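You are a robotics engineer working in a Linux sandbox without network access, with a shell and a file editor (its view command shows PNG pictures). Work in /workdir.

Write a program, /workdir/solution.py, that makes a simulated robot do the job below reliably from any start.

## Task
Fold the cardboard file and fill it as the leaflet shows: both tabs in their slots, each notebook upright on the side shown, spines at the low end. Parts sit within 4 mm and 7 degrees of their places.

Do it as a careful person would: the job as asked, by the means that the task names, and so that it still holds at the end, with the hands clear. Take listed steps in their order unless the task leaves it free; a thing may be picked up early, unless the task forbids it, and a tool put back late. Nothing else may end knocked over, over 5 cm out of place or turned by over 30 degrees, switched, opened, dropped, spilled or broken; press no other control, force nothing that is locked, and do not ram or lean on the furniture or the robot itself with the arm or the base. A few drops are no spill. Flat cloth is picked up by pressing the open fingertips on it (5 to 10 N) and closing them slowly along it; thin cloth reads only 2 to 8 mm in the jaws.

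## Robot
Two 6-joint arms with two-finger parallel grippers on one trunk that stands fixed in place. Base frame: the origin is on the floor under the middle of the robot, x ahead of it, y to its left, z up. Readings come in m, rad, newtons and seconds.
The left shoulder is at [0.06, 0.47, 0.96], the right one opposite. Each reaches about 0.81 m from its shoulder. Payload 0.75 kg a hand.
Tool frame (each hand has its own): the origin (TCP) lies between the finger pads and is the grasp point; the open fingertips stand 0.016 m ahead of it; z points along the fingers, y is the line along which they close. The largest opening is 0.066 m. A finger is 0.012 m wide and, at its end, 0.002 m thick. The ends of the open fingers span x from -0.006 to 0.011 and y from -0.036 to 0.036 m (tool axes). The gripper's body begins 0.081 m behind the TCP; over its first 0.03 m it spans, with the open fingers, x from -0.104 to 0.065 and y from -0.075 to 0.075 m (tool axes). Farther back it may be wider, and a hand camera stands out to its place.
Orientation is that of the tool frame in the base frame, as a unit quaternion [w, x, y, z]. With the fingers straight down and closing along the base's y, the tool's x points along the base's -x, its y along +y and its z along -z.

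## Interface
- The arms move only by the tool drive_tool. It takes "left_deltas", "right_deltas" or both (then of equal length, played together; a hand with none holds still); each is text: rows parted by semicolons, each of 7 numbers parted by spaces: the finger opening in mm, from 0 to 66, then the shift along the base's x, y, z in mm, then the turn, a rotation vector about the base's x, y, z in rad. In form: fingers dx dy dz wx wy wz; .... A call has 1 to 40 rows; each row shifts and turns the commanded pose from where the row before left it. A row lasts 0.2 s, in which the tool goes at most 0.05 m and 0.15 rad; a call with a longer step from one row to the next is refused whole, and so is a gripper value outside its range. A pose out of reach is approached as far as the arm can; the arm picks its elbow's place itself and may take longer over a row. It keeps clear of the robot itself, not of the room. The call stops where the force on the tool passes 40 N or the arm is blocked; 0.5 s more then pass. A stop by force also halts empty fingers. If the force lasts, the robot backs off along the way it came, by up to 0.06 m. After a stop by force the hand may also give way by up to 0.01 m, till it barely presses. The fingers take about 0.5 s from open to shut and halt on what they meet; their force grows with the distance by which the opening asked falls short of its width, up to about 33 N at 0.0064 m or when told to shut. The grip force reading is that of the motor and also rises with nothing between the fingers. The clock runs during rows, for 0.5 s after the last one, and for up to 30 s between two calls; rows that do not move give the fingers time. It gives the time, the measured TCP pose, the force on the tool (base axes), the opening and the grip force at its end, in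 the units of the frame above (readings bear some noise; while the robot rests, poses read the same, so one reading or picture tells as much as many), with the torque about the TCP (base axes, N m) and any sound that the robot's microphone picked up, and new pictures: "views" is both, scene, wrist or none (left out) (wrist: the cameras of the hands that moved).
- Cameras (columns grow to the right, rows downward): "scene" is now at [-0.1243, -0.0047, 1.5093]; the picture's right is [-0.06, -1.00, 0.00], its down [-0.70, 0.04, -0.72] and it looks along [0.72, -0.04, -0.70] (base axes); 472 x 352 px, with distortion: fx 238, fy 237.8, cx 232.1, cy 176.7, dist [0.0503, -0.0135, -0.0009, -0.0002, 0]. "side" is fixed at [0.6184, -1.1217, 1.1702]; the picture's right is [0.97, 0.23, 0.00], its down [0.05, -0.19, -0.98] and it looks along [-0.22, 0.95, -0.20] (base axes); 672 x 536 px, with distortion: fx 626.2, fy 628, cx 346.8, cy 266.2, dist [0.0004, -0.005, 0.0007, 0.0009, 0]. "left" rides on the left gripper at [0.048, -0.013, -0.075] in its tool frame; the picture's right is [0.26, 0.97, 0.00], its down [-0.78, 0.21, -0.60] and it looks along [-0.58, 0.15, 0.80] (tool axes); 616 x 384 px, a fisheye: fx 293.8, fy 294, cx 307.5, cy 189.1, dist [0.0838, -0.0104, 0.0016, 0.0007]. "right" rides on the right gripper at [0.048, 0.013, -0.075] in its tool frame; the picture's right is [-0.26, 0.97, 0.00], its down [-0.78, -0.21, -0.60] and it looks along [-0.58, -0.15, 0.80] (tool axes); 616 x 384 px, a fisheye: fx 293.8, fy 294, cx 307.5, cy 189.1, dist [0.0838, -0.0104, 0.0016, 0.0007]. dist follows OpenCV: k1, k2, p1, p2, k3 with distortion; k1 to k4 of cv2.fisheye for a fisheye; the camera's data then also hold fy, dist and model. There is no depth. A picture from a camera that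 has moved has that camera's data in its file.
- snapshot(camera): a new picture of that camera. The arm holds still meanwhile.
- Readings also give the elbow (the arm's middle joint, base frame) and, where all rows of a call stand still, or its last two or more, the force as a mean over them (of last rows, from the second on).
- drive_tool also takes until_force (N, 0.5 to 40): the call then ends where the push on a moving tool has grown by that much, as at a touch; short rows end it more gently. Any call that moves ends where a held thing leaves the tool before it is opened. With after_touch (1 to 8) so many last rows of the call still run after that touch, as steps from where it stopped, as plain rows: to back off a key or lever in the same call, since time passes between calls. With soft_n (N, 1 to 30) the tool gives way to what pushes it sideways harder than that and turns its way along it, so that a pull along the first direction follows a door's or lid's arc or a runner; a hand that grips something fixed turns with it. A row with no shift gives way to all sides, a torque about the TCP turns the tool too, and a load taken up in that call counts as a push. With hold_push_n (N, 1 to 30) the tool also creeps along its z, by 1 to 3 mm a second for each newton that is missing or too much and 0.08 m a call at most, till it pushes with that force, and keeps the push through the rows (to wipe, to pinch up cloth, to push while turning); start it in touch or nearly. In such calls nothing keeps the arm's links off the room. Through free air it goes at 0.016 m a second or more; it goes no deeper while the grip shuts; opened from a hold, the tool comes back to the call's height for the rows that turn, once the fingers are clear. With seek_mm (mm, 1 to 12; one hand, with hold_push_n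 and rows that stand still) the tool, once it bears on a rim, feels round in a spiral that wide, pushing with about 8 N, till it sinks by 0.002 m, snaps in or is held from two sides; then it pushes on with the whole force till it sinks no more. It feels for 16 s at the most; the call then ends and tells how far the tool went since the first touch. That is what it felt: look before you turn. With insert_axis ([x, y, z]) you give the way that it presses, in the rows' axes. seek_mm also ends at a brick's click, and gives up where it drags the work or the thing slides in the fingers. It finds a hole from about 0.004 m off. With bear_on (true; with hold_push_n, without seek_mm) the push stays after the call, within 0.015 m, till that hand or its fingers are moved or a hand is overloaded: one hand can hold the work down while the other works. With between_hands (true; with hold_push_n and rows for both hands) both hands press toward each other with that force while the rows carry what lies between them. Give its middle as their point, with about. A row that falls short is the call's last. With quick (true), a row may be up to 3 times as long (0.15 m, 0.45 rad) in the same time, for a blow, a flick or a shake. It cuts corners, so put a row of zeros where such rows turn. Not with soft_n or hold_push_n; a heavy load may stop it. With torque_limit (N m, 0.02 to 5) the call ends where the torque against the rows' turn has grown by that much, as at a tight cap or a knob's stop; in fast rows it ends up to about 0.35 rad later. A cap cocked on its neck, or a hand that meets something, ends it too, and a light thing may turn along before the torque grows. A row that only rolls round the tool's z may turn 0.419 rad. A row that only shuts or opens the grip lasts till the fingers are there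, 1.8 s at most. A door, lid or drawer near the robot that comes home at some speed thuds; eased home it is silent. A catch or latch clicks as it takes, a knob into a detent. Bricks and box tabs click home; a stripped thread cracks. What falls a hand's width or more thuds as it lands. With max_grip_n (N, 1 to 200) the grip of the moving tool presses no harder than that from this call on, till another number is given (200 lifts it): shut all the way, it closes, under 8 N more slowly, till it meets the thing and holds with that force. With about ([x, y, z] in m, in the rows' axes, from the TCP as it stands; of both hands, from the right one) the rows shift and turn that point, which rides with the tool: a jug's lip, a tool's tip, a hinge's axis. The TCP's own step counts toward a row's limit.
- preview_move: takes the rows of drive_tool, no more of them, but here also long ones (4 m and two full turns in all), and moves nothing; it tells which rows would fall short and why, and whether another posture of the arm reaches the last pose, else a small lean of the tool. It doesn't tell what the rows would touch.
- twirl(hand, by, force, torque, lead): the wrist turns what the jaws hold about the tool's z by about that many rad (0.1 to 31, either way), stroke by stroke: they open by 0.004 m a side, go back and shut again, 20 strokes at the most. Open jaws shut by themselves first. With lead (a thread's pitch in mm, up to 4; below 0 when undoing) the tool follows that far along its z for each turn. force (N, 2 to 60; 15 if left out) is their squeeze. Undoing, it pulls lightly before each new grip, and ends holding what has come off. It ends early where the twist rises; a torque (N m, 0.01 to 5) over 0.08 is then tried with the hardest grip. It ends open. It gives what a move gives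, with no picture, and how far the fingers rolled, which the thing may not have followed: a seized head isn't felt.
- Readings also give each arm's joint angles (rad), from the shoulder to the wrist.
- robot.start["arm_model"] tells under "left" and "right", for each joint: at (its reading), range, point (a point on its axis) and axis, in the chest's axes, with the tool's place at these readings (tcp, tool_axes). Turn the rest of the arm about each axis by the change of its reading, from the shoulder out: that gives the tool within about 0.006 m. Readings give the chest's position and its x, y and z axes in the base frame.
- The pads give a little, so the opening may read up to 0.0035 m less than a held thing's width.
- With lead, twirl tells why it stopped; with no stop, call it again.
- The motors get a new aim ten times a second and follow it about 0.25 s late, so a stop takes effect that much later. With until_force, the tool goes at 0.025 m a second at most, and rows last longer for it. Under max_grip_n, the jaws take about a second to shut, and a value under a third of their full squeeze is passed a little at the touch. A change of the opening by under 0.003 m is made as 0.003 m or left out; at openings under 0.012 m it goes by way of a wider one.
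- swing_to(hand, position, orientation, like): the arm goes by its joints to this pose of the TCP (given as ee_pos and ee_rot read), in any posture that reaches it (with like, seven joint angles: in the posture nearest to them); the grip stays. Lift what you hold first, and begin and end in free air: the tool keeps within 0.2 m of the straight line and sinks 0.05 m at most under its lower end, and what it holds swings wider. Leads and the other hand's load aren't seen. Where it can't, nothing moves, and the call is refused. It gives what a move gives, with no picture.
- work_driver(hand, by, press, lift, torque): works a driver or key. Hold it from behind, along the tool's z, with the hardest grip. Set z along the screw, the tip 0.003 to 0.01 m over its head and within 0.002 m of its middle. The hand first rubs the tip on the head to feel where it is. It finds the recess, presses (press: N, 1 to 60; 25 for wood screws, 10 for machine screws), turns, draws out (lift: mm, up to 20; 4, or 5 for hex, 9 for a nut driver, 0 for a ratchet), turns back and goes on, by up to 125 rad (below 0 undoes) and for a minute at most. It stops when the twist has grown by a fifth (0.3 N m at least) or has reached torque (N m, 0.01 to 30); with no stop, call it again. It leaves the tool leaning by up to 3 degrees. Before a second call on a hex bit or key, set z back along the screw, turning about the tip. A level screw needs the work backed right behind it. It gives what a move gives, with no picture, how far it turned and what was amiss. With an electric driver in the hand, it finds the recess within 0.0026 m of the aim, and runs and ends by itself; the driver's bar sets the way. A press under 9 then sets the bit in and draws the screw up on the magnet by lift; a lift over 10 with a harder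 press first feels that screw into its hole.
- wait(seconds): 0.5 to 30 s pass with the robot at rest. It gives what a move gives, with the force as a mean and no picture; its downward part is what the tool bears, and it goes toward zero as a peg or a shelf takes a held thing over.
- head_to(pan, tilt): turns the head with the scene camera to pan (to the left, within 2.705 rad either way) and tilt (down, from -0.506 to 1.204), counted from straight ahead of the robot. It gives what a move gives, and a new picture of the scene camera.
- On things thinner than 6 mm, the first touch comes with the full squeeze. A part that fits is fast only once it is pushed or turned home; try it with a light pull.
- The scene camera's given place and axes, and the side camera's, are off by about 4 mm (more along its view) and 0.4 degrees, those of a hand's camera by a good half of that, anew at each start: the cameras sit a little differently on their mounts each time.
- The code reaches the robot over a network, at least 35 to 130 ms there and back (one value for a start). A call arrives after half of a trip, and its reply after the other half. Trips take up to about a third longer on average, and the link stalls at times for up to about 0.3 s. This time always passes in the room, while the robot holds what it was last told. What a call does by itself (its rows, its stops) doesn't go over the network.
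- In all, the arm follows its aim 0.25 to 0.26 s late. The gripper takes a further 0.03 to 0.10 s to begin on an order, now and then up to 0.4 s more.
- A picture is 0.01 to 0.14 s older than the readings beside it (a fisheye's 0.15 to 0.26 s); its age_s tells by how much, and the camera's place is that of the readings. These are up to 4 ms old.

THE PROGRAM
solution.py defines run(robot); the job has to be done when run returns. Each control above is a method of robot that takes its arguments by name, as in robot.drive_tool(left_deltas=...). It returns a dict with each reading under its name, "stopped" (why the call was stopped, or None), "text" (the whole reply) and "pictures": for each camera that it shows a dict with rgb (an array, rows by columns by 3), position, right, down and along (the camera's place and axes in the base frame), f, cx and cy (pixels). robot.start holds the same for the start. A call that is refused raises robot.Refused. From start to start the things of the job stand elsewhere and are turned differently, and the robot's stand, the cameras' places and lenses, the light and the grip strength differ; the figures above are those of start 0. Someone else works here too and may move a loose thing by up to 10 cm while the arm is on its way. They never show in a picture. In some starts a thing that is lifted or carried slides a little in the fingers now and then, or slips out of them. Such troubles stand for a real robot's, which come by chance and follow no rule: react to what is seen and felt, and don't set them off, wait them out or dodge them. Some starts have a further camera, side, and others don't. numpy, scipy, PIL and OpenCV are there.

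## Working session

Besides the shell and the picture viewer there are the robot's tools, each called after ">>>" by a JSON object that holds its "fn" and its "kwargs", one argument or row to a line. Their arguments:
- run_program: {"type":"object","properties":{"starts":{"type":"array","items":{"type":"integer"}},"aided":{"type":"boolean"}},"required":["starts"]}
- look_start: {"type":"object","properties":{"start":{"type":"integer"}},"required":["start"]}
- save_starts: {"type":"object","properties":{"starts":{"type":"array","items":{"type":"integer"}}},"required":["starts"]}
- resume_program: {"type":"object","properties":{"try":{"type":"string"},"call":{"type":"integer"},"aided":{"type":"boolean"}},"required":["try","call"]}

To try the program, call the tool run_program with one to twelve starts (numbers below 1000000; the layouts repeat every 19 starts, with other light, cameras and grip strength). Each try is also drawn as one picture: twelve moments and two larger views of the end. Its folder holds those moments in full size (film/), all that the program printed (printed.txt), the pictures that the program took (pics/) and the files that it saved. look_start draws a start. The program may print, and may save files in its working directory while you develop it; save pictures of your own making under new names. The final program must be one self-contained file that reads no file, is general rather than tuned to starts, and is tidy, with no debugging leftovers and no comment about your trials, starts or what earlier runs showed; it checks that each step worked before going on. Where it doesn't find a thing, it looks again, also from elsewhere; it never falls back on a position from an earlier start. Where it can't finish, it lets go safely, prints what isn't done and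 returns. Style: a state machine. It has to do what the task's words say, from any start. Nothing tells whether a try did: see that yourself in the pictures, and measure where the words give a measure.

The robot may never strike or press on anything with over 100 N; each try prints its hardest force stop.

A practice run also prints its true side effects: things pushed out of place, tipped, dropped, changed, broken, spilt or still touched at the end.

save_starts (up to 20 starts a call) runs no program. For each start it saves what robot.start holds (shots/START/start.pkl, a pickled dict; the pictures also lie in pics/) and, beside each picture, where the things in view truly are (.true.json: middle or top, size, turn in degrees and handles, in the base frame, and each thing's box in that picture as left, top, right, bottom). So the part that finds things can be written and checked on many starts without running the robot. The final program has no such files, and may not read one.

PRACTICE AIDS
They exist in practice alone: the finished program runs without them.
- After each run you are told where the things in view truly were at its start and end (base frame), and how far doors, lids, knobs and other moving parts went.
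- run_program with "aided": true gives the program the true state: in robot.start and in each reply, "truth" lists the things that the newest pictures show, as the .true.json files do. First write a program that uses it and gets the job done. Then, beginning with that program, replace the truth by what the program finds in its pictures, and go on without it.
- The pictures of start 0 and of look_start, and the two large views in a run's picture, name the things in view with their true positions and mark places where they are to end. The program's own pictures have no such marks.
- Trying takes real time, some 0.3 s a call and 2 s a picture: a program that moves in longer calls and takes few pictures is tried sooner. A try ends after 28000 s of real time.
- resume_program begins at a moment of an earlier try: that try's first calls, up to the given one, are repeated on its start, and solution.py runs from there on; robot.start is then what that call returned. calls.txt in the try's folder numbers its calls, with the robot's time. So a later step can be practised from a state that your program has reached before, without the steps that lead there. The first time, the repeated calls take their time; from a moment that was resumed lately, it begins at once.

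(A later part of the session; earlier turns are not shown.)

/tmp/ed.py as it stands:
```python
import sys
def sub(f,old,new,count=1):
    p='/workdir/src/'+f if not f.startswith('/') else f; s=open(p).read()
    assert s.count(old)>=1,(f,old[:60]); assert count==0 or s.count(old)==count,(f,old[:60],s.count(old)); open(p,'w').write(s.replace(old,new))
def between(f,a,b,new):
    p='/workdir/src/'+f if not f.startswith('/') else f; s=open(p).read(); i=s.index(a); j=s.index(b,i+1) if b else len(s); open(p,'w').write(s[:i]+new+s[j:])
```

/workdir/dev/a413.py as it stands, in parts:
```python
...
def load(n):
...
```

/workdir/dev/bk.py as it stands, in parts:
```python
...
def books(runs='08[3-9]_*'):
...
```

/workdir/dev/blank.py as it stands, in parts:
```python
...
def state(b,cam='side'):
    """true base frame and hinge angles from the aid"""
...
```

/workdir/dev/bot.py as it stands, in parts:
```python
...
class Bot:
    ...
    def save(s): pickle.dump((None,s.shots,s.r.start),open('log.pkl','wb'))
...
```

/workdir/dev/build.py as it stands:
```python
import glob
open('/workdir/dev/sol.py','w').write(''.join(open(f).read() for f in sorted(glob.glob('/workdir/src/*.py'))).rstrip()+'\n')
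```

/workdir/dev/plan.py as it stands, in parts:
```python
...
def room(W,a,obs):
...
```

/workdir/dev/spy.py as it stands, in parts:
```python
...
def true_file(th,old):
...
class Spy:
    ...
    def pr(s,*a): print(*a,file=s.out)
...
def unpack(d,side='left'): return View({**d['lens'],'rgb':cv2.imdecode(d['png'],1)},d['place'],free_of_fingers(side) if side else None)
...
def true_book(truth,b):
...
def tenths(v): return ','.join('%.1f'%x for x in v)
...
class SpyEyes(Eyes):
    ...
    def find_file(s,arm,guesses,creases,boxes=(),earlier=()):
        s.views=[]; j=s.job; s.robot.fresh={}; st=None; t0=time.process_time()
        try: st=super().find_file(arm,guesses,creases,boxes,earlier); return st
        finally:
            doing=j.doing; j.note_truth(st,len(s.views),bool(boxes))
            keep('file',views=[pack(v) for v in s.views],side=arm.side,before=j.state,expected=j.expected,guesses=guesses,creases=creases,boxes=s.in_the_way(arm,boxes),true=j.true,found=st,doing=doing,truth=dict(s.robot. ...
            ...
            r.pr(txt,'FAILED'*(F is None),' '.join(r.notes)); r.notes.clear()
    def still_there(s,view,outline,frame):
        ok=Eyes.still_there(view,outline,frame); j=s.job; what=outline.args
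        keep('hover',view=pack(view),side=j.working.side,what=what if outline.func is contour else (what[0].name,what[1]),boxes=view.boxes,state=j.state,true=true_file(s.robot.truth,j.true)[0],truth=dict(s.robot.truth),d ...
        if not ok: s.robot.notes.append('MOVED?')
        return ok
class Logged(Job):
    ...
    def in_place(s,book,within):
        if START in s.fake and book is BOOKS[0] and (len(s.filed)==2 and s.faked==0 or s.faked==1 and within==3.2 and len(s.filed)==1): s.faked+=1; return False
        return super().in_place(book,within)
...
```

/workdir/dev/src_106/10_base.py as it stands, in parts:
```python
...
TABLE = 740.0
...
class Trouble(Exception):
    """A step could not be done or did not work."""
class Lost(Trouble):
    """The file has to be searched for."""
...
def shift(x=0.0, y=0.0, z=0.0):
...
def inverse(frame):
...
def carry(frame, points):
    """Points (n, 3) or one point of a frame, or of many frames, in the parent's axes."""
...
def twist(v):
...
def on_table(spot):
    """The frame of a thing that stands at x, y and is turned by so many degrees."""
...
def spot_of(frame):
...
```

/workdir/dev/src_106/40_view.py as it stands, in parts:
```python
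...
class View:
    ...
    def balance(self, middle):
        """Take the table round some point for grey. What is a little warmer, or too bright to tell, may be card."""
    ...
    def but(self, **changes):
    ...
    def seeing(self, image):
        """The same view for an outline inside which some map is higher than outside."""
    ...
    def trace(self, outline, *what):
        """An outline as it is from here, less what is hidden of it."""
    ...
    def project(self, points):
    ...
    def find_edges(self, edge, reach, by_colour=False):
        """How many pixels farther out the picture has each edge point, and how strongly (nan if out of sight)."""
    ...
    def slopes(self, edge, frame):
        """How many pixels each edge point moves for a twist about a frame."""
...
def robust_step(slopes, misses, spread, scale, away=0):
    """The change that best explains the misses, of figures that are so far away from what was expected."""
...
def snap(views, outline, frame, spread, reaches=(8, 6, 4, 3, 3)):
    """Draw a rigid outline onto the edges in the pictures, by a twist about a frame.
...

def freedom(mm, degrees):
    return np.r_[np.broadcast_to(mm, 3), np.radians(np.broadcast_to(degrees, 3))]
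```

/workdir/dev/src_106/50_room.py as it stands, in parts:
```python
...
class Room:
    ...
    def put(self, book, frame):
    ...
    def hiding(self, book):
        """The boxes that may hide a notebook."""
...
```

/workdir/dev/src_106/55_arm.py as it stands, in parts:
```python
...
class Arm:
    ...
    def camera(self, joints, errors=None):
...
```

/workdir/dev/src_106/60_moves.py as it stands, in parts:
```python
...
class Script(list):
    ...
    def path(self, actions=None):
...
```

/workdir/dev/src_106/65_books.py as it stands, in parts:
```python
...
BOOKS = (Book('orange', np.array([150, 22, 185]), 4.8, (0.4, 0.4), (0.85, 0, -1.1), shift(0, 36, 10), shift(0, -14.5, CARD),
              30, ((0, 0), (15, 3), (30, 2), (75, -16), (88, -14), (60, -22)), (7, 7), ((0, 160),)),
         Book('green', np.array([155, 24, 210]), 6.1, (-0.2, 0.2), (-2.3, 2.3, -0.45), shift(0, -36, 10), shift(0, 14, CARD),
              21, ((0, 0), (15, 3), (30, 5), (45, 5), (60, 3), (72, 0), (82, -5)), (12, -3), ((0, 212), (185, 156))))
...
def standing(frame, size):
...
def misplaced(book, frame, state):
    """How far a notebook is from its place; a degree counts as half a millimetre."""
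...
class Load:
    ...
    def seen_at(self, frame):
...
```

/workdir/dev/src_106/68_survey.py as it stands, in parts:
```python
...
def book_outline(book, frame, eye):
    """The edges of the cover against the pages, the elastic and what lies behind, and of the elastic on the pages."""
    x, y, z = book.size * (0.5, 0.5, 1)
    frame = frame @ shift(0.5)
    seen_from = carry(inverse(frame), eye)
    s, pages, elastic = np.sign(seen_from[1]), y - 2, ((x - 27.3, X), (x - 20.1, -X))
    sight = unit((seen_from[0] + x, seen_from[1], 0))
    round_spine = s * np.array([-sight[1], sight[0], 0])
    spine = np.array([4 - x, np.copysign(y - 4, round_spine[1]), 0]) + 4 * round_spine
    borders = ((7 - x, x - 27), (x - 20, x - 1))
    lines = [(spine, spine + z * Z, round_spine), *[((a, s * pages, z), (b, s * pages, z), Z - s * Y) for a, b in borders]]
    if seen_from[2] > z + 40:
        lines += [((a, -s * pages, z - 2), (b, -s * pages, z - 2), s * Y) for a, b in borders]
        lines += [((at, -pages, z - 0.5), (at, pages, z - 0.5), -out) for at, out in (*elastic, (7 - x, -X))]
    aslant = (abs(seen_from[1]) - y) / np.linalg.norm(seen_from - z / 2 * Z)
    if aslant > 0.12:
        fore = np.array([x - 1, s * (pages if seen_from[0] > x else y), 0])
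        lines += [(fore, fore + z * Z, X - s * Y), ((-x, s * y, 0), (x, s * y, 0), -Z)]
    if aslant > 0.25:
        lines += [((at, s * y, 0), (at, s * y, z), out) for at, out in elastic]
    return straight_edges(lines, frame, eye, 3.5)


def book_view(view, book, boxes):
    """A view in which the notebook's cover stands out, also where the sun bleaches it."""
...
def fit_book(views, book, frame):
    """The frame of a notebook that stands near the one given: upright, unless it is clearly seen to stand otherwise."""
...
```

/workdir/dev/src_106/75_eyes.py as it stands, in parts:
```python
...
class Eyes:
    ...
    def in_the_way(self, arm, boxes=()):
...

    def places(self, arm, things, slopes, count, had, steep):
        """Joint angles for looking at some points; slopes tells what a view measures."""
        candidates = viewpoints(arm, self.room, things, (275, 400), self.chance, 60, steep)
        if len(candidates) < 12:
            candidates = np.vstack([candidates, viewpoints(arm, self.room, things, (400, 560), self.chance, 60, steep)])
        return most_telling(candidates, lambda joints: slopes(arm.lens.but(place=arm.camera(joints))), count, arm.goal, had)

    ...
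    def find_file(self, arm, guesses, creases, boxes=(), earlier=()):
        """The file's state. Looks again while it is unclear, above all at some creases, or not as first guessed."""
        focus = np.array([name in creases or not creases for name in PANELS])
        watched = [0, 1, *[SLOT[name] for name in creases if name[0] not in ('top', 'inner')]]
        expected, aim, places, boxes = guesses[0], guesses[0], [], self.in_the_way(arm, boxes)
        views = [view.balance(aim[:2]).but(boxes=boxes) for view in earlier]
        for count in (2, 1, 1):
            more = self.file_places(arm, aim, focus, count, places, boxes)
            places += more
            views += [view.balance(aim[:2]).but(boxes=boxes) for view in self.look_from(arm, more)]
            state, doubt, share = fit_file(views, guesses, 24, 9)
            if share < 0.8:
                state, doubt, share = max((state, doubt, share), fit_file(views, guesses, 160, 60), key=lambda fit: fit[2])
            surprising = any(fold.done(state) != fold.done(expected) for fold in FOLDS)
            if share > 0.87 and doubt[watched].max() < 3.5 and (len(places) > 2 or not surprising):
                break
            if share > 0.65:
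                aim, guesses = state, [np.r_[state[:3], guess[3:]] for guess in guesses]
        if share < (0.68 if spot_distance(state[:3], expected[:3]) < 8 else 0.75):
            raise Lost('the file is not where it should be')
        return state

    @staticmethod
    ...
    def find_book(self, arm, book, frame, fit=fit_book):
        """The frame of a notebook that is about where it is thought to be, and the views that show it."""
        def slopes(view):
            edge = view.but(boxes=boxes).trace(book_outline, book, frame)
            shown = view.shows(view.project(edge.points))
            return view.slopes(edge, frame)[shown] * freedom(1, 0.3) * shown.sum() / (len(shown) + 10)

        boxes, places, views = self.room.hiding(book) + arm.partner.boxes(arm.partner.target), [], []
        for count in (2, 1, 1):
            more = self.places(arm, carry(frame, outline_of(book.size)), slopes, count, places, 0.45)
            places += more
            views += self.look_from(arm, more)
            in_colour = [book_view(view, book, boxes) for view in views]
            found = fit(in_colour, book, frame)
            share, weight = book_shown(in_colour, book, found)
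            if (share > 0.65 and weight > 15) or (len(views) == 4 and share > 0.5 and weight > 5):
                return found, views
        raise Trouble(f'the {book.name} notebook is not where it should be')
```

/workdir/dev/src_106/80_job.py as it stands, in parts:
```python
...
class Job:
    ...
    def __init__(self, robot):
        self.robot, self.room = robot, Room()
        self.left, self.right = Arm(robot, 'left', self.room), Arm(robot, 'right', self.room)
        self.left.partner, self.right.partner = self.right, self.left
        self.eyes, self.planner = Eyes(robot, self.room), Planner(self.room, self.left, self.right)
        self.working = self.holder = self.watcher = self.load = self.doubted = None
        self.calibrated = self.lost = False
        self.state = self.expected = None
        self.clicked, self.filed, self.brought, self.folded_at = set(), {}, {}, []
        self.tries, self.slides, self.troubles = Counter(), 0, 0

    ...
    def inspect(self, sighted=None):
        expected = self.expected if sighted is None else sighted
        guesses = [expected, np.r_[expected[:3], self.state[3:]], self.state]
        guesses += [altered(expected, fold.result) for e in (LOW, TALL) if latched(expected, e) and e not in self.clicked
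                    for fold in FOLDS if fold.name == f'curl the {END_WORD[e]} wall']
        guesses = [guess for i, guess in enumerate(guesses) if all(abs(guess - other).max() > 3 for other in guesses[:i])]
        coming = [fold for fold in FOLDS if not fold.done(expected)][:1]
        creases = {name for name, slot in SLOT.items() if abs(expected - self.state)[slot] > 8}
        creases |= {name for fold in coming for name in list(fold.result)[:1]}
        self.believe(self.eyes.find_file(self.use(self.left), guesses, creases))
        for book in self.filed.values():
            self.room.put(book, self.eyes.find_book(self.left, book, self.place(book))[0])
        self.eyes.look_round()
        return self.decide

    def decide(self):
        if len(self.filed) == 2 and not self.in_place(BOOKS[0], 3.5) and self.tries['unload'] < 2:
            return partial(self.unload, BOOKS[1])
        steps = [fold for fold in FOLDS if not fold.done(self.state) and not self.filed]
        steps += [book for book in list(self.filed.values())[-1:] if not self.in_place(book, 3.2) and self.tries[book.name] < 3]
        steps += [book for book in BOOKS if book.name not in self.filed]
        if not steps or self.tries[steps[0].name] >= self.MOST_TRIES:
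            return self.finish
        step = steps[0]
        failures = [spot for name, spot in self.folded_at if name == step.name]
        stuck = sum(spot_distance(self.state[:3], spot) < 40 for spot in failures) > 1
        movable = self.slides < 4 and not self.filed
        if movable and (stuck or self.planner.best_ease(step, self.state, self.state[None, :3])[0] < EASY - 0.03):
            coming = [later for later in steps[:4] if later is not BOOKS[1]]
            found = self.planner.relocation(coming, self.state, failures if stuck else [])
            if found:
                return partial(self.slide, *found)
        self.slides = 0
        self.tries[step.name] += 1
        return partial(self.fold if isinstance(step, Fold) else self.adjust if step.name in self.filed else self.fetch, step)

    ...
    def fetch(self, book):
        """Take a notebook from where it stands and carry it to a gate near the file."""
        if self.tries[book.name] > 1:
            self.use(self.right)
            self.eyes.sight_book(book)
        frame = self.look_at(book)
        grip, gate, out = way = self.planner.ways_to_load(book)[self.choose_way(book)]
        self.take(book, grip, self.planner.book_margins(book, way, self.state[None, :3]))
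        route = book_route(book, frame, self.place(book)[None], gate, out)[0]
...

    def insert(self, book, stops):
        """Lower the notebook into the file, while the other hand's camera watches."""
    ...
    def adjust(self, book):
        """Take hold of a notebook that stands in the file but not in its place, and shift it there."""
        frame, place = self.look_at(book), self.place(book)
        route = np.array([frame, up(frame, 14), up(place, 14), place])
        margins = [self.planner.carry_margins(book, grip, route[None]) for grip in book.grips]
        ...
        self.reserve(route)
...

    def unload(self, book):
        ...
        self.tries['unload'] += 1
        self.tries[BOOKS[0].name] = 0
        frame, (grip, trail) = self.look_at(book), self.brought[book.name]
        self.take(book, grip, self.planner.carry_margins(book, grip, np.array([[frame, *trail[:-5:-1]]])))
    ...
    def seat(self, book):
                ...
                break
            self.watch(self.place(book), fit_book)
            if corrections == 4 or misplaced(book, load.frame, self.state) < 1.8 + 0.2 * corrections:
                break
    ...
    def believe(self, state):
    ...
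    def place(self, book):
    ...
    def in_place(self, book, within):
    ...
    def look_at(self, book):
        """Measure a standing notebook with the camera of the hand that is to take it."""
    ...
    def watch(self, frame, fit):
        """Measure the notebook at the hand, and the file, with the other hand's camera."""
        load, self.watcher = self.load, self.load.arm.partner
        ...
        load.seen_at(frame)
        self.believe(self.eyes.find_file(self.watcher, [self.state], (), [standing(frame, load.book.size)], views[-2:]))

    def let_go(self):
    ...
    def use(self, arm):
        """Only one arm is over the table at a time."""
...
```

```bash
cd /workdir && cat > dev/rel2.py <<'EOF'
import sys; sys.path.insert(0,'/workdir/dev')
from spy import *
from multiprocessing import Pool
S=pickle.load(open('dev/rel1.pkl','rb')); BK={b.name:b for b in BOOKS}
def parts(s):
    st=s['file']['found']; raw=[unpack(v) for v in s['file']['views']]; owner=['F']*len(raw)
    for d in s['books']: raw+=[unpack(v) for v in d['views']]; owner+=[d['book']]*len(d['views'])
    things=[('F',on_table(st[:3]),partial(contour,st),[v.balance(st[:2]).but(boxes=s['file']['boxes']) for v in raw])]
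    for d in s['books']:
        b=BK[d['book']]; things.append((b.name,d['found'],partial(book_outline,b,d['found']),[book_view(v,b,d['boxes']) for v in raw]))
    return things,owner
def together(things,cam,scale,reaches=(3,2,2),foot=True,tilt=0.1,use=None):
    n=len(things[0][3]); spread=np.concatenate([freedom((4,4,0.1 if t[0]=='F' else 0.3),(0.02 if t[0]=='F' else tilt,0.02 if t[0]=='F' else tilt,2)) for t in things]+[freedom(*cam)]*n)
    change=np.zeros(len(spread)); K=len(things)
    for reach in reaches:
        A=[];M=[]; tw=change.reshape(-1,6)
        for k,(name,frame,outline,views) in enumerate(things):
            for i,view in enumerate(views):
                if use is not None and not use(name,i): continue
                view=view.but(place=frame@inverse(frame@twist(tw[k]))@view.place@twist(tw[K+i]))
                edge=view.trace(outline)
                if not len(edge.points): continue
                miss,peaks=view.find_edges(edge,reach,edge.foot[:,None] if foot else False); ok=peaks>0.25; w=np.where(edge.outer,1,0.6)[ok]
                a=np.zeros((ok.sum(),len(tw),6)); a[:,k]=view.slopes(edge,frame)[ok]; a[:,K+i]=-view.slopes(edge,view.place)[ok]
                A.append(a.reshape(len(a),len(spread))*w[:,None]); M.append(miss[ok]*w)
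        change+=robust_step(np.vstack(A)/scale,np.concatenate(M)/scale,spread,max(0.5,reach/6)*2/scale,change)
    return [t[1]@twist(c) for t,c in zip(things,change.reshape(-1,6))]
VAR=eval(sys.argv[1]) if len(sys.argv)>1 else {}
def work(i):
    s=S[i]; things,owner=parts(s); res={'now':[t[1] for t in things]}
    for k,kw in VAR.items(): res[k]=together(things,**kw)
    out=[]
    for j,t in enumerate(things[1:],1):
        out.append((s['run'],s['kind'],t[0],{k:(spot_of(inverse(f[0]@BK[t[0]].place)@f[j])-spot_of(s['rel'][t[0]]))[:2] for k,f in res.items()}))
    return out
if __name__=='__main__':
    with Pool(2) as p: O=[o for r in p.map(work,range(len(S))) for o in r]
    pickle.dump(O,open('dev/rel2.pkl','wb'))
    for k in O[0][3]:
        line='%-6s'%k
        for kind in('seat','one','end'):
            E=np.array([o[3][k] for o in O if o[1]==kind]); h=np.sort(np.hypot(*E.T))
            line+=' | %s m %s sd %.2f,%.2f p90 %.1f top %s'%(kind,tenths(E.mean(0)),*E.std(0),h[int(.9*len(h))],tenths(h[-3:]))
        print(line)
EOF
time python3 dev/rel2.py "dict(rigid=dict(cam=(0.01,0.001),scale=2),a=dict(cam=(0.7,0.1),scale=2),b=dict(cam=(1.5,0.25),scale=2),c=dict(cam=(1.5,0.25),scale=5),d=dict(cam=(0.7,0.1),scale=5))"
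```

```text
now    | seat m 0.0,0.5 sd 0.75,0.87 p90 1.8 top 2.5,2.9,3.3 | one m 0.2,0.2 sd 0.78,1.38 p90 1.6 top 2.2,3.4,9.2 | end m 0.1,0.3 sd 0.93,0.96 p90 1.9 top 2.3,2.4,5.1
rigid  | seat m -0.1,0.4 sd 0.67,0.83 p90 1.6 top 2.1,2.4,2.8 | one m 0.2,0.3 sd 0.62,1.31 p90 1.4 top 1.9,2.3,9.1 | end m 0.1,0.3 sd 0.79,0.91 p90 1.9 top 2.0,2.0,4.8
a      | seat m 0.1,0.4 sd 0.59,0.75 p90 1.6 top 1.8,1.9,1.9 | one m 0.3,0.4 sd 0.59,1.43 p90 1.4 top 1.6,2.3,10.6 | end m 0.2,0.4 sd 0.70,0.79 p90 1.6 top 1.7,1.8,4.4
b      | seat m 0.1,0.4 sd 0.59,0.71 p90 1.6 top 1.8,1.8,1.9 | one m 0.3,0.5 sd 0.58,1.42 p90 1.5 top 1.9,2.2,10.8 | end m 0.1,0.4 sd 0.67,0.74 p90 1.5 top 1.7,1.7,4.2
c      | seat m 0.1,0.4 sd 0.61,0.74 p90 1.6 top 1.8,1.8,1.9 | one m 0.3,0.4 sd 0.61,1.39 p90 1.4 top 1.6,2.4,10.4 | end m 0.2,0.4 sd 0.73,0.81 p90 1.6 top 1.8,1.9,4.6
d      | seat m 0.1,0.4 sd 0.63,0.78 p90 1.7 top 2.0,2.0,2.1 | one m 0.3,0.3 sd 0.62,1.36 p90 1.5 top 1.6,2.3,9.9 | end m 0.2,0.4 sd 0.75,0.85 p90 1.7 top 2.0,2.0,4.6
real	6m29.105s
user	12m42.180s
sys	0m1.666s
```

```bash
cd /workdir && cat > dev/rel3.py <<'EOF'
import sys; sys.path.insert(0,'/workdir/dev')
sys.argv=sys.argv[:1]
from rel2 import *
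rng=np.random.default_rng(0)
def work(i):
    s=S[i]; things,owner=parts(s); out=[]; rng=np.random.default_rng(i)
    res={'now':[t[1] for t in things]}
    # start 5 mm off the truth
    for key,allv in(('own',False),('all',True)):
        rng=np.random.default_rng(i); th=[things[0]]
        for name,fr,outl,views in things[1:]:
            b=BK[name]; a=rng.uniform(0,2*np.pi); start=things[0][1]@b.place@on_table(spot_of(s['rel'][name]))@shift(5*np.cos(a),5*np.sin(a),-TABLE)
            F=fit_book([v for v,o in zip(views,owner) if allv or o==name],b,start); th.append((name,F,partial(book_outline,b,F),views))
        res[key]=[t[1] for t in th]; res[key+'+b']=together(th,(1.5,0.25),2)
    res['all+e']=together(th,(2.5,0.4),2); res['all+f']=together(th,(1.5,0.25),2,foot=False)
    for j,t in enumerate(things[1:],1):
        out.append((s['run'],s['kind'],t[0],{k:(spot_of(inverse(f[0]@BK[t[0]].place)@f[j])-spot_of(s['rel'][t[0]]))[:2] for k,f in res.items()},i))
    return out
if __name__=='__main__':
    with Pool(2) as p: O=[o for r in p.map(work,[i for i,s in enumerate(S) if s['kind']!='seat' or i%3==0]) for o in r]
    pickle.dump(O,open('dev/rel3.pkl','wb'))
    for k in O[0][3]:
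        line='%-6s'%k
        for kind in('seat','one','end'):
            E=np.array([o[3][k] for o in O if o[1]==kind]); h=np.sort(np.hypot(*E.T))
            line+=' | %s m %s sd %.2f,%.2f p90 %.1f top %s'%(kind,tenths(E.mean(0)),*E.std(0),h[int(.9*len(h))],tenths(h[-3:]))
        print(line)
    for o in O:
        if max(np.hypot(*v) for v in o[3].values())>2.6: print(o[4],o[:3],{k:tenths(v) for k,v in o[3].items()})
EOF
timeout 570 python3 dev/rel3.py
```

```text
now    | seat m 0.1,0.5 sd 0.82,0.78 p90 1.8 top 1.9,2.0,3.3 | one m 0.2,0.2 sd 0.78,1.38 p90 1.6 top 2.2,3.4,9.2 | end m 0.1,0.3 sd 0.93,0.96 p90 1.9 top 2.3,2.4,5.1
own    | seat m 0.1,0.4 sd 0.80,0.78 p90 1.8 top 1.9,2.0,3.3 | one m 0.2,0.2 sd 0.76,1.39 p90 1.7 top 2.2,3.2,9.2 | end m 0.2,0.3 sd 1.40,0.96 p90 1.9 top 2.4,5.3,9.7
own+b  | seat m 0.2,0.4 sd 0.66,0.58 p90 1.6 top 1.7,1.7,1.8 | one m 0.3,0.4 sd 0.58,1.42 p90 1.5 top 2.0,2.2,10.8 | end m 0.3,0.4 sd 1.20,0.74 p90 1.5 top 1.8,4.4,9.1
all    | seat m 0.0,0.4 sd 0.79,0.66 p90 1.5 top 1.8,1.8,2.4 | one m 0.2,0.0 sd 0.55,1.00 p90 1.7 top 2.0,2.3,3.1 | end m 0.1,0.3 sd 0.83,0.93 p90 1.8 top 1.9,2.0,4.8
all+b  | seat m 0.1,0.4 sd 0.70,0.59 p90 1.5 top 1.7,1.9,2.7 | one m 0.3,0.3 sd 0.48,0.78 p90 1.5 top 1.6,2.0,2.2 | end m 0.2,0.4 sd 0.64,0.74 p90 1.4 top 1.7,1.7,3.9
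all+e  | seat m 0.1,0.5 sd 0.69,0.58 p90 1.5 top 1.7,1.8,2.6 | one m 0.2,0.3 sd 0.49,0.76 p90 1.5 top 1.8,2.3,2.3 | end m 0.1,0.4 sd 0.62,0.71 p90 1.4 top 1.6,1.6,3.8
all+f  | seat m -0.1,0.8 sd 0.71,0.58 p90 1.9 top 2.0,2.2,2.5 | one m 0.1,0.5 sd 0.44,0.76 p90 1.6 top 1.7,2.0,2.1 | end m -0.0,0.4 sd 0.63,0.55 p90 1.4 top 1.7,1.9,3.7
10 ('094_start248', 'one', 'orange') {'now': '-1.5,3.0', 'own': '-1.2,3.0', 'own+b': '0.1,2.2', 'all': '-0.7,3.1', 'all+b': '0.2,2.2', 'all+e': '0.2,2.3', 'all+f': '0.2,2.1'}
138 ('099_start301', 'seat', 'green') {'now': '-1.1,3.1', 'own': '-1.1,3.1', 'own+b': '0.0,0.6', 'all': '-1.4,0.4', 'all+b': '-0.1,0.2', 'all+e': '-0.0,0.2', 'all+f': '-0.3,0.6'}
151 ('101_start299', 'end', 'orange') {'now': '1.9,-1.0', 'own': '9.6,-1.2', 'own+b': '9.1,-0.2', 'all': '1.5,-0.6', 'all+b': '0.7,-0.3', 'all+e': '0.5,-0.3', 'all+f': '0.7,-0.1'}
159 ('102_start306', 'seat', 'orange') {'now': '0.7,0.4', 'own': '0.7,0.3', 'own+b': '1.3,1.0', 'all': '1.9,1.4', 'all+b': '2.2,1.5', 'all+e': '2.1,1.5', 'all+f': '2.0,1.5'}
217 ('105_start314', 'end', 'orange') {'now': '5.1,0.3', 'own': '5.3,0.2', 'own+b': '4.3,0.6', 'all': '4.8,0.3', 'all+b': '3.9,0.5', 'all+e': '3.8,0.4', 'all+f': '3.7,0.5'}
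232 ('105_start320', 'one', 'orange') {'now': '3.8,8.3', 'own': '3.8,8.3', 'own+b': '2.8,10.4', 'all': '0.6,-1.7', 'all+b': '0.4,-0.9', 'all+e': '0.4,-0.5', 'all+f': '0.2,0.3'}
```

```bash
cd /workdir && cat > dev/rel4.py <<'EOF'
import sys; sys.path.insert(0,'/workdir/dev')
ids=list(map(int,sys.argv[1:])); sys.argv=sys.argv[:1]
from rel2 import *
from PIL import Image
tiles=[]
for i in ids:
    s=S[i]; things,owner=parts(s); name,F,outl,views=things[1]; b=BK[name]; T=things[0][1]@b.place@shift(z=-TABLE)@on_table(spot_of(s['rel'][name]))
    print(owner,[len(snap(views,partial(book_outline,b,f),f,freedom(0.01,0.01),(3,))[1]) for f in (F,T)])
    for v in views:
        k=3; im=cv2.resize(v.rgb,None,fx=k,fy=k,interpolation=cv2.INTER_CUBIC)
        for f,c in((F,(255,0,255)),(T,(0,255,255))):
            for p in v.project(v.trace(book_outline,b,f).points): cv2.circle(im,tuple(np.int32(p*k+k/2)),1,c,-1)
        c=np.int32(v.project(carry(T,[(0,0,150)]))[0]*k); im=np.pad(im,((600,600),(600,600),(0,0)))
        tiles.append(im[c[1]+600-250:c[1]+600+250,c[0]+600-250:c[0]+600+250])
while len(tiles)%4: tiles.append(tiles[0]*0)
Image.fromarray(np.vstack([np.hstack(tiles[i:i+4]) for i in range(0,len(tiles),4)])).save('dev/a413.png')
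EOF
python3 dev/rel4.py 217
```

```text
['F', 'F', 'orange', 'orange', 'orange', 'orange', 'green', 'green'] [291, 274]
```

View /workdir/dev/a413.png

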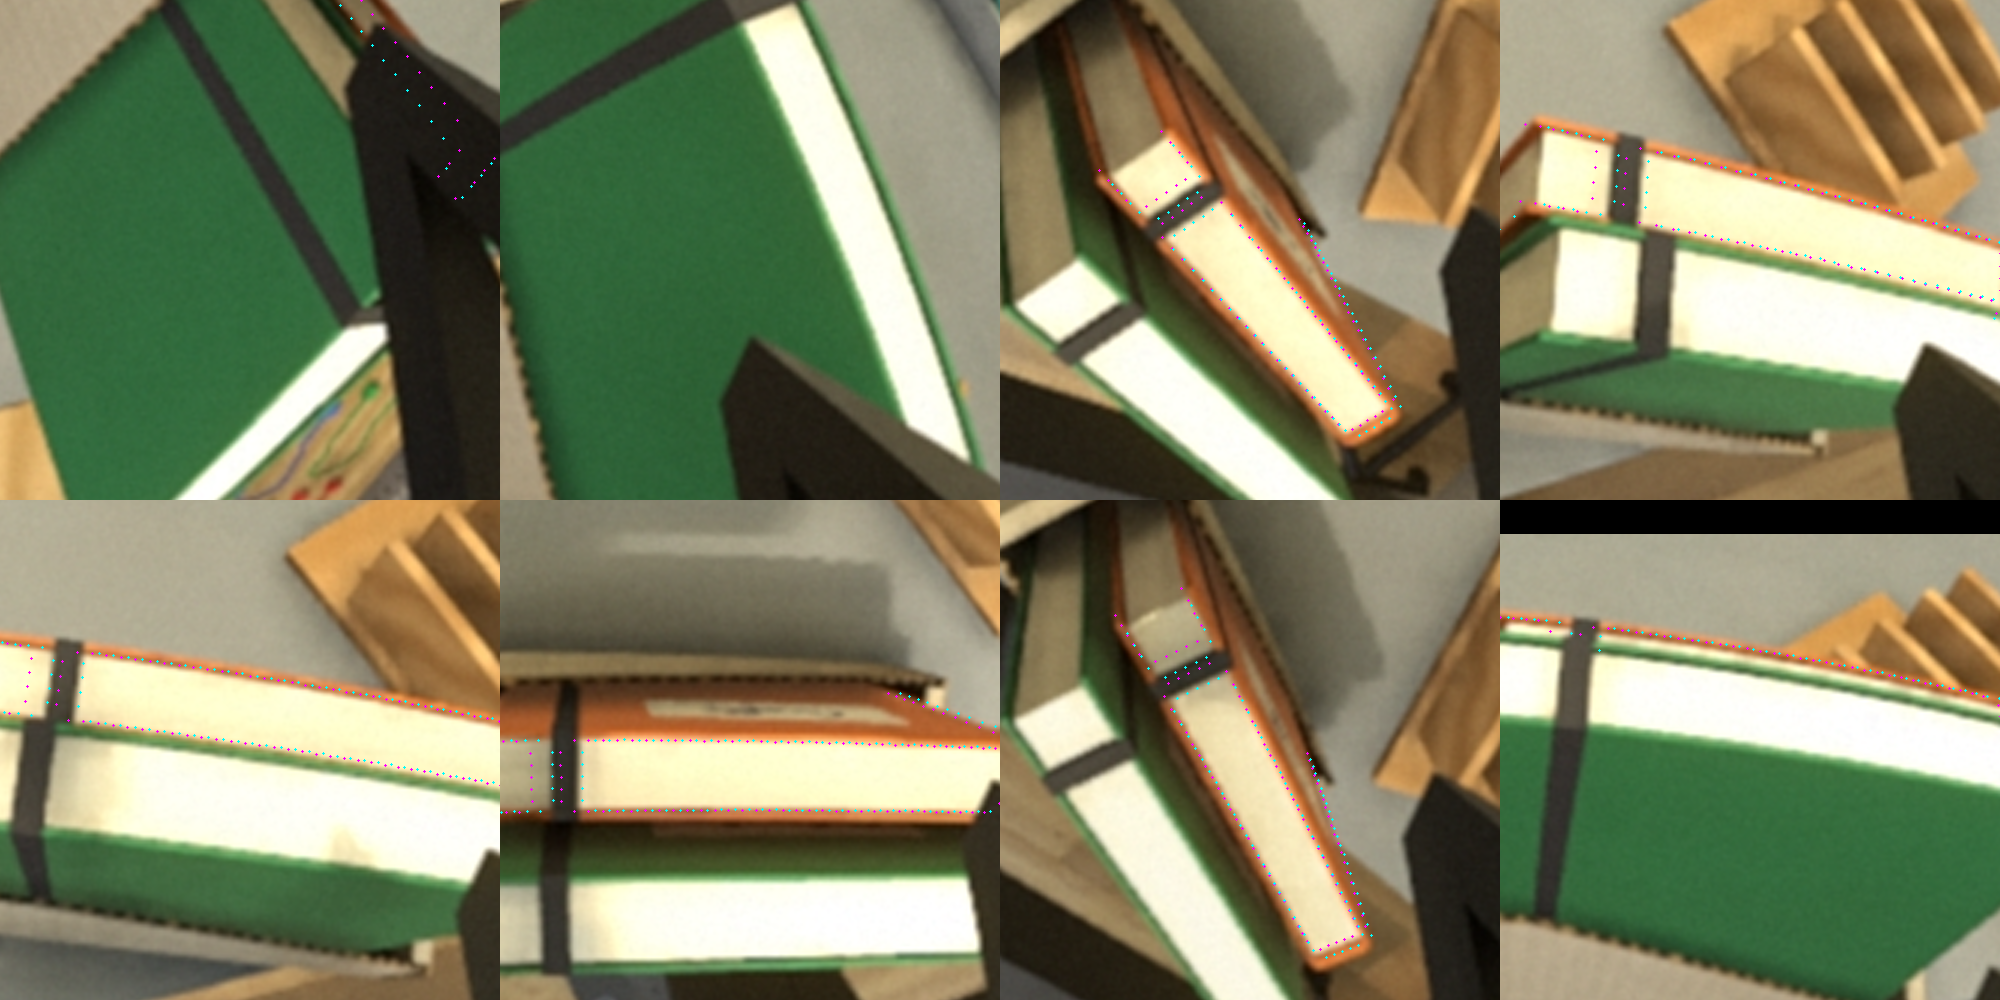

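```bash
cd /workdir && cat > dev/rel5.py <<'EOF'
import sys; sys.path.insert(0,'/workdir/dev')
KS=eval(sys.argv[1]); sys.argv=sys.argv[:1]
import rel2
from rel2 import *
def bv(k,lo):
    def book_view(view,book,boxes):
        cover=view.rgb@np.float32(book.mix)/255
        cover+=np.maximum(view.rgb.max(2)/255-0.7,0)*np.clip(6*cover+0.3,0,1)-k*np.maximum(view.rgb.min(2)/255-lo,0)
        return view.seeing(gaussian_filter(cover,0.6)).but(boxes=boxes)
    return book_view
def work(i):
    s=S[i]; out=[]; res={}
    for key in KS:
        rel2.book_view=bv(*key); things,owner=parts(s); rng=np.random.default_rng(i); th=[things[0]]
        for name,fr,outl,views in things[1:]:
            b=BK[name]; a=rng.uniform(0,2*np.pi); start=things[0][1]@b.place@on_table(spot_of(s['rel'][name]))@shift(5*np.cos(a),5*np.sin(a),-TABLE)
            F=fit_book(views,b,start); th.append((name,F,partial(book_outline,b,F),views))
        res[str(key)]=together(th,(2,0.3),2)
    for j,t in enumerate(things[1:],1):
        out.append((s['run'],s['kind'],t[0],{k:(spot_of(inverse(f[0]@BK[t[0]].place)@f[j])-spot_of(s['rel'][t[0]]))[:2] for k,f in res.items()},i))
    return out
if __name__=='__main__':
    with Pool(2) as p: O=[o for r in p.map(work,[i for i,s in enumerate(S) if s['kind']=='end' or i%3==0]) for o in r]
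    for k in O[0][3]:
        line='%-10s'%k
        for kind in('seat','one','end'):
            E=np.array([o[3][k] for o in O if o[1]==kind]); h=np.sort(np.hypot(*E.T))
            line+=' | %s m %s sd %.2f,%.2f p90 %.1f top %s'%(kind,tenths(E.mean(0)),*E.std(0),h[int(.9*len(h))],tenths(h[-3:]))
        print(line)
    for o in O:
        if max(np.hypot(*v) for v in o[3].values())>2.2: print(o[4],o[:3],{k:tenths(v) for k,v in o[3].items()})
EOF
timeout 570 python3 dev/rel5.py "[(0,0.6),(0.5,0.5),(0.3,0.3)]"
```

```text
(no output)
```

```bash
cd /workdir && pkill -f rel5.py; sed -i "s/if s\['kind'\]=='end' or i%3==0/if s['kind']=='end' or i%6==0/" dev/rel5.py && (OMP_NUM_THREADS=1 OPENBLAS_NUM_THREADS=1 nohup python3 dev/rel5.py "[(0,0.6),(0.5,0.5)]" > dev/rel5.txt 2>&1 &) ; cat src/50_room.py | sed -n 1,110p; cat dev/ed.py
```

```text
# ------------------------------------------------------------ room to move

TIP = shift(3.2, 0, 16)
FLIP = pose(rotation(np.pi * Z))
TRUNK = {'platform': (shift(-100, 0, 700), np.array([275, 620, 130])), 'mast': (shift(-90, 0, 1200), np.array([100, 60, 400]))}
LEAFLET, LEAFLET_HALF = hinge((0, 0, 0), X, -28) @ shift(z=150), np.array([210, 8, 150])
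RACK = np.array([164, 124, 70])
# Balls round the gripper's body, its neck and its open fingers, from the fingertips: x, y, z and radius.
BODY = np.array([(-3, -55, -111, 26), (-3, 55, -111, 26), (-3, 0, -111, 26), (-83, 0, -116, 30), (45, 0, -94, 22),
                 (-3, 0, -156, 40), (-3, 0, -216, 45)], float)
GRIPPER = np.vstack([BODY, (0, 0, -61, 20)])
SHUT_HAND = np.vstack([GRIPPER, (0, 0, -10, 20)])
OPEN_HAND = np.vstack([GRIPPER, [(0, s * y, z, r) for s in (-1, 1) for y, z, r in ((35, -6, 8), (44, -45, 18))]])


def body_balls(tips):
    """The balls of the gripper's body at some poses, either way round."""
    centres = carry(np.array([tips, tips @ FLIP]), BODY[:, :3])
    return np.concatenate([centres, centres[..., :1] * 0 + BODY[:, 3:]], -1).reshape(-1, 4)


def ball_gaps(these, those):
    return np.linalg.norm(these[..., None, :3] - those[:, :3], axis=-1) - these[..., 3:] - those[:, 3]


class Room:
    """What stands round the file, and where the table ends."""

    def __init__(self):
        self.things = dict(TRUNK)
        self.table, self.rack, self.leaflet, self.books = None, None, None, {}
        self.file_states, self.reserved = [], []

    def put(self, book, frame):
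        self.books[book.name], self.things[book.name] = frame, standing(frame, book.size)

    def stand(self, book, spot):
        """Put a notebook on the table, or on the rack's floor if that is at the spot."""
        in_rack = box_distance(on_table(spot)[:3, 3], *self.things['rack']) < 1
        self.put(book, up(on_table(spot), in_rack * book.slot[2, 3]))

    def put_rack(self, spot, books):
        self.rack, self.things['rack'] = spot, standing(on_table(spot), RACK)
        for book in books:
            self.put(book, on_table(spot) @ book.slot)

    def put_leaflet(self, spot):
        self.leaflet, self.things['leaflet'] = spot, (on_table(spot) @ LEAFLET, LEAFLET_HALF)
        self.things.setdefault('wall', (on_table(spot) @ shift(y=250), np.array([500, 50, 900])))

    def in_rack(self, book):
        return self.books[book.name][2, 3] > TABLE + 7

    def without(self, *names):
        other = copy(self)
        other.things = {name: box for name, box in self.things.items() if name not in names}
        return other

    def hiding(self, book):
        """The boxes that may hide a notebook."""
        files = [(on_table(state[:3]) @ frame, half) for state in self.file_states for frame, half in FILE_BOXES]
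        return [*self.without(book.name).things.values(), *files]

    def clearance(self, points):
        return np.min([box_distance(points, *box) for box in (*self.things.values(), *self.reserved)], 0)

    def distance(self, points):
        """As clearance, but also from the table and from the file in any state that it may be in."""
        cards = [card_distance(state, points).min(-1) for state in self.file_states]
        return np.min([self.clearance(points), points[..., 2] - TABLE, *cards], 0)

    def overhang(self, shape, spots):
        """By how much a shape is too far out at these spots: its middle must be well on the table, its rim nearly so."""
        beyond = box_distance(carry(on_table(spots), np.vstack([np.zeros(3), shape[shape[:, 2] < 30]])), *self.table)
        return np.maximum(beyond[:, 0] + 55, beyond.max(1) - 20)

    def holds(self, shape, spots, gap=20):
        """Whether a shape fits at these spots: safely on the table, and clear of everything."""
        return (self.overhang(shape, spots) < 0) & (self.clearance(carry(on_table(spots), shape)).min(1) > gap)

    def leeway(self, shape, spots):
        """How near things the points of a shape come at these spots. Flat card passes under the platform."""
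        points = carry(on_table(spots), shape)
        platform = np.where(shape[:, 2] < 12, np.inf, box_distance(points, *TRUNK['platform']))
        return np.minimum(self.without('platform').clearance(points), platform)

    def lets_through(self, shape, start, goal, gap):
        """Whether a shape can be slid straight to a spot. A point that is near something at first has to move away."""
        way = spot_way(start, goal)
        spots = start + way * np.linspace(0, 1, 3 + int(np.linalg.norm(way * (1, 1, 6)) / 20))[:, None]
        points, gaps, overhang = carry(on_table(spots), shape), self.leeway(shape, spots), self.overhang(shape, spots)
        needed = np.minimum(gaps[0] - 2 + 0.15 * np.linalg.norm(points - points[0], axis=-1), gap)
        return (gaps > needed).all() and overhang.max() < max(overhang[0], 0) + 10


class Reach:
    """An arm's kinematics with the errors of this robot: of its stand, its joints and its camera's mount."""

    SPREAD = np.array([10, 10, 5, 0.0055, 0.0055, 0.02] + [0.003] * 3 + [0.04] * 3 + [2.6] * 3 + [0.0026] * 3)

    def __init__(self, side, errors=np.zeros(18)):
        self.side, self.errors, self.offsets = side, errors, errors[6:12]
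        self.stand = shift(*SHOULDER[side]) @ twist(errors[:6]) @ shift(*-SHOULDER[side])

    def tip(self, joints):
        return self.stand @ forward(self.side, joints + self.offsets) @ TIP

    def joints(self, tips):
        return solve(self.side, inverse(self.stand) @ tips @ inverse(TIP)) - self.offsets
import sys
def sub(f,old,new,count=1):
    p='/workdir/src/'+f.removesuffix('.py')+'.py' if not f.startswith('/') else f; s=open(p).read()
    assert s.count(old)>=1,(f,old[:60]); assert count==0 or s.count(old)==count,(f,old[:60],s.count(old)); open(p,'w').write(s.replace(old,new))
def between(f,a,b,new):
    p='/workdir/src/'+f.removesuffix('.py')+'.py' if not f.startswith('/') else f; s=open(p).read(); i=s.index(a); j=s.index(b,i+1) if b else len(s); open(p,'w').write(s[:i]+new+s[j:])
```

```bash
cd /workdir && sed -n 1,30p src/10_base.py; sleep 240; cat dev/rel5.txt
```

```text
"""Fold the cardboard file and stand both notebooks in it, as the leaflet shows.

Lengths are in mm, joint angles in rad, the angles of the card in degrees.
"""
import re
from collections import Counter, namedtuple
from copy import copy
from functools import partial
from itertools import accumulate

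import cv2
import numpy as np
from scipy.ndimage import binary_opening, gaussian_filter, label, map_coordinates
from scipy.sparse import csr_matrix
from scipy.sparse.csgraph import dijkstra
from scipy.spatial import KDTree
from scipy.spatial.transform import Rotation

TABLE = 740.0
X, Y, Z = np.eye(3)
HERE = np.eye(4)


class Trouble(Exception):
    """A step could not be done or did not work."""


class Lost(Trouble):
    """The file has to be searched for."""
```

```bash
cd /workdir && cat > dev/edit.py <<'EOF'
from ed import *
sub('10_base','from itertools import accumulate','from itertools import accumulate, product')
sub('40_view','''def freedom(mm, degrees):''','''def snap_together(things):
    """The same for several things on the table, while each camera may be a little off; gives their frames.

    Each thing is given by its outline, its frame and its own versions of the same views.
    """
    count = len(things[0][2])
    spread = np.array([freedom(2, 0.3)] * count + [freedom((4, 4, 0.2), (0.05, 0.05, 2))] * len(things))
    change = np.zeros_like(spread)
    for reach in (3, 2, 2):
        slopes, misses = [], []
        for i, (k, (outline, frame, views)) in product(range(count), enumerate(things, count)):
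            view = views[i].but(place=frame @ inverse(frame @ twist(change[k])) @ views[i].place @ twist(change[i]))
            edge = view.trace(outline)
            miss, peaks = view.find_edges(edge, reach, edge.foot[:, None])
            weights = np.where(peaks > 0.25, np.where(edge.outer, 0.5, 0.3), 0)
            rows = np.zeros((len(miss), *change.shape))
            rows[:, k], rows[:, i] = view.slopes(edge, frame), -view.slopes(edge, view.place)
            slopes.append(rows.reshape(-1, change.size) * weights[:, None])
            misses.append(miss * weights)
        change += robust_step(np.vstack(slopes), np.concatenate(misses), spread.ravel(), 0.5, change.ravel()).reshape(-1, 6)
    return [frame @ twist(moved) for (_, frame, _), moved in zip(things, change[count:])]


def freedom(mm, degrees):''')
sub('68_survey','frame = frame @ shift(0.5)','frame = frame @ shift(0.5, 0.4)')
sub('75_eyes','''"""The file's state. Looks again while it is unclear, above all at some creases, or not as first guessed."""''',
 '''"""The file's state, and the new views. Looks again while it is unclear, above all at some creases, or not as first guessed."""''')
sub('75_eyes','''            raise Lost('the file is not where it should be')
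        return state
''','''            raise Lost('the file is not where it should be')
        return state, views[len(earlier):]
''')
sub('75_eyes','''        boxes, places, views = self.room.hiding(book) + arm.partner.boxes(arm.partner.target), [], []
''','''        boxes, places, views = self.hiding(arm, book), [], []
''')
sub('75_eyes','''    def places(self, arm,''','''    def hiding(self, arm, book):
        return self.room.hiding(book) + arm.partner.boxes(arm.partner.target)

    def places(self, arm,''')
sub('75_eyes','''        raise Trouble(f'the {book.name} notebook is not where it should be')
''','''        raise Trouble(f'the {book.name} notebook is not where it should be')

    def relate(self, arm, views, state, books):
        """Measure notebooks against the file that they stand in, from all the views of either."""
        own, boxes = on_table(state[:3]), self.in_the_way(arm)
        things = [(partial(contour, state), own, [view.balance(state[:2]).but(boxes=boxes) for view in views])]
        for book in books:
            in_colour = [book_view(view, book, self.hiding(arm, book)) for view in views]
            frame = fit_book(in_colour, book, self.room.books[book.name])
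            things.append((partial(book_outline, book, frame), frame, in_colour))
        seen, *frames = snap_together(things)
        for book, frame in zip(books, frames):
            self.room.put(book, own @ inverse(seen) @ frame)
''')
sub('80_job','''        self.believe(self.eyes.find_file(self.use(self.left), guesses, creases))
        for book in self.filed.values():
            self.room.put(book, self.eyes.find_book(self.left, book, self.place(book))[0])
''','''        state, views = self.eyes.find_file(self.use(self.left), guesses, creases)
        self.believe(state)
        for book in self.filed.values():
            frame, more = self.eyes.find_book(self.left, book, self.place(book))
            self.room.put(book, frame)
            views += more
        if self.filed:
            self.eyes.relate(self.left, views, state, self.filed.values())
''')
sub('80_job','''        if len(self.filed) == 2 and not self.in_place(BOOKS[0], 3.5) and self.tries['unload'] < 2:
''','''        unloads = self.tries['unload']
        if len(self.filed) == 2 and unloads < 2 and not self.in_place(BOOKS[0], 3.2 + 0.3 * unloads):
''')
sub('80_job','''        steps += [book for book in list(self.filed.values())[-1:] if not self.in_place(book, 3.2) and self.tries[book.name] < 3]
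''','''        steps += [book for book in list(self.filed.values())[-1:]
                  if self.shifts < 4 and not self.in_place(book, 2.6 + 0.2 * self.shifts)]
''')
sub('80_job','self.tries, self.slides, self.troubles = Counter(), 0, 0','self.tries, self.slides, self.shifts, self.troubles = Counter(), 0, 0, 0')
sub('80_job','''        if self.tries[book.name] > 1:
            self.use(self.right)''','''        self.shifts = 0
        if self.tries[book.name] > 1:
            self.use(self.right)''')
sub('80_job','''        frame, place = self.look_at(book), self.place(book)
''','''        self.shifts += 1
        frame, place = self.look_at(book), self.place(book)
''')
sub('80_job','''        self.tries[BOOKS[0].name] = 0
''','''        self.tries[BOOKS[0].name] = self.shifts = 0
''')
sub('80_job','''            self.watch(self.place(book), fit_book)
            if corrections == 4 or misplaced(book, load.frame, self.state) < 1.8 + 0.2 * corrections:''','''            views = self.watch(self.place(book), fit_book)
            self.room.put(book, load.frame)
            self.eyes.relate(self.watcher, views, self.state, [book])
            load.seen_at(self.room.books[book.name])
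            if corrections == 4 or misplaced(book, load.frame, self.state) < 1.7 + 0.2 * corrections:''')
sub('80_job','''        """Measure the notebook at the hand, and the file, with the other hand's camera."""''','''        """Measure the notebook at the hand, and the file, with the other hand's camera; gives the views."""''')
sub('80_job','''        self.believe(self.eyes.find_file(self.watcher, [self.state], (), [standing(frame, load.book.size)], views[-2:]))
''','''        state, more = self.eyes.find_file(self.watcher, [self.state], (), [standing(frame, load.book.size)], views[-2:])
        self.believe(state)
        return views + more
''')
EOF
python3 dev/edit.py && python3 dev/build.py; cat dev/rel5.txt
```

```text
(no output)
```

```bash
cd /workdir && cat > dev/edit.py <<'EOF'
from ed import *
P='/workdir/dev/spy.py'
sub(P,'try: st=super().find_file(arm,guesses,creases,boxes,earlier); return st','try: st,V=super().find_file(arm,guesses,creases,boxes,earlier); return st,V')
sub(P,'''    def still_there(s,view,outline,frame):''','''    def relate(s,arm,views,state,books):
        super().relate(arm,views,state,books); r=s.robot; j=s.job; tf=true_file(r.truth,j.true)[0]
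        for b in books:
            T,tilt=true_book(r.truth,b); P=spot_of(inverse(on_table(tf[:3])@b.place)@T); M=spot_of(inverse(on_table(state[:3])@b.place)@s.room.books[b.name])
            r.pr('   REL %s n%d true %s err %s mis %.1f'%(b.name,len(views),tenths(P),tenths(M-P),misplaced(b,s.room.books[b.name],state)))
    def still_there(s,view,outline,frame):''')
sub(P,'within==3.2','within<3.1')
EOF
python3 dev/edit.py; sleep 200; cat dev/rel5.txt; ps aux | grep rel5 | head -3
```

```text
(0, 0.6)   | seat m 0.2,0.3 sd 0.54,0.61 p90 1.5 top 1.5,1.5,1.7 | one m 0.3,0.2 sd 0.31,0.67 p90 1.2 top 1.0,1.2,1.3 | end m 0.1,0.4 sd 0.63,0.73 p90 1.4 top 1.7,1.7,3.9
(0.5, 0.5) | seat m 0.2,0.4 sd 0.54,0.59 p90 1.4 top 1.4,1.5,1.7 | one m 0.3,0.3 sd 0.33,0.64 p90 1.2 top 1.1,1.2,1.3 | end m 0.1,0.4 sd 0.47,0.70 p90 1.4 top 1.6,1.6,1.7
217 ('105_start314', 'end', 'orange') {'(0, 0.6)': '3.9,0.4', '(0.5, 0.5)': '1.1,0.3'}
agent    10858  0.0  0.0   4320  2660 ?        S    19:57   0:00 grep rel5
```

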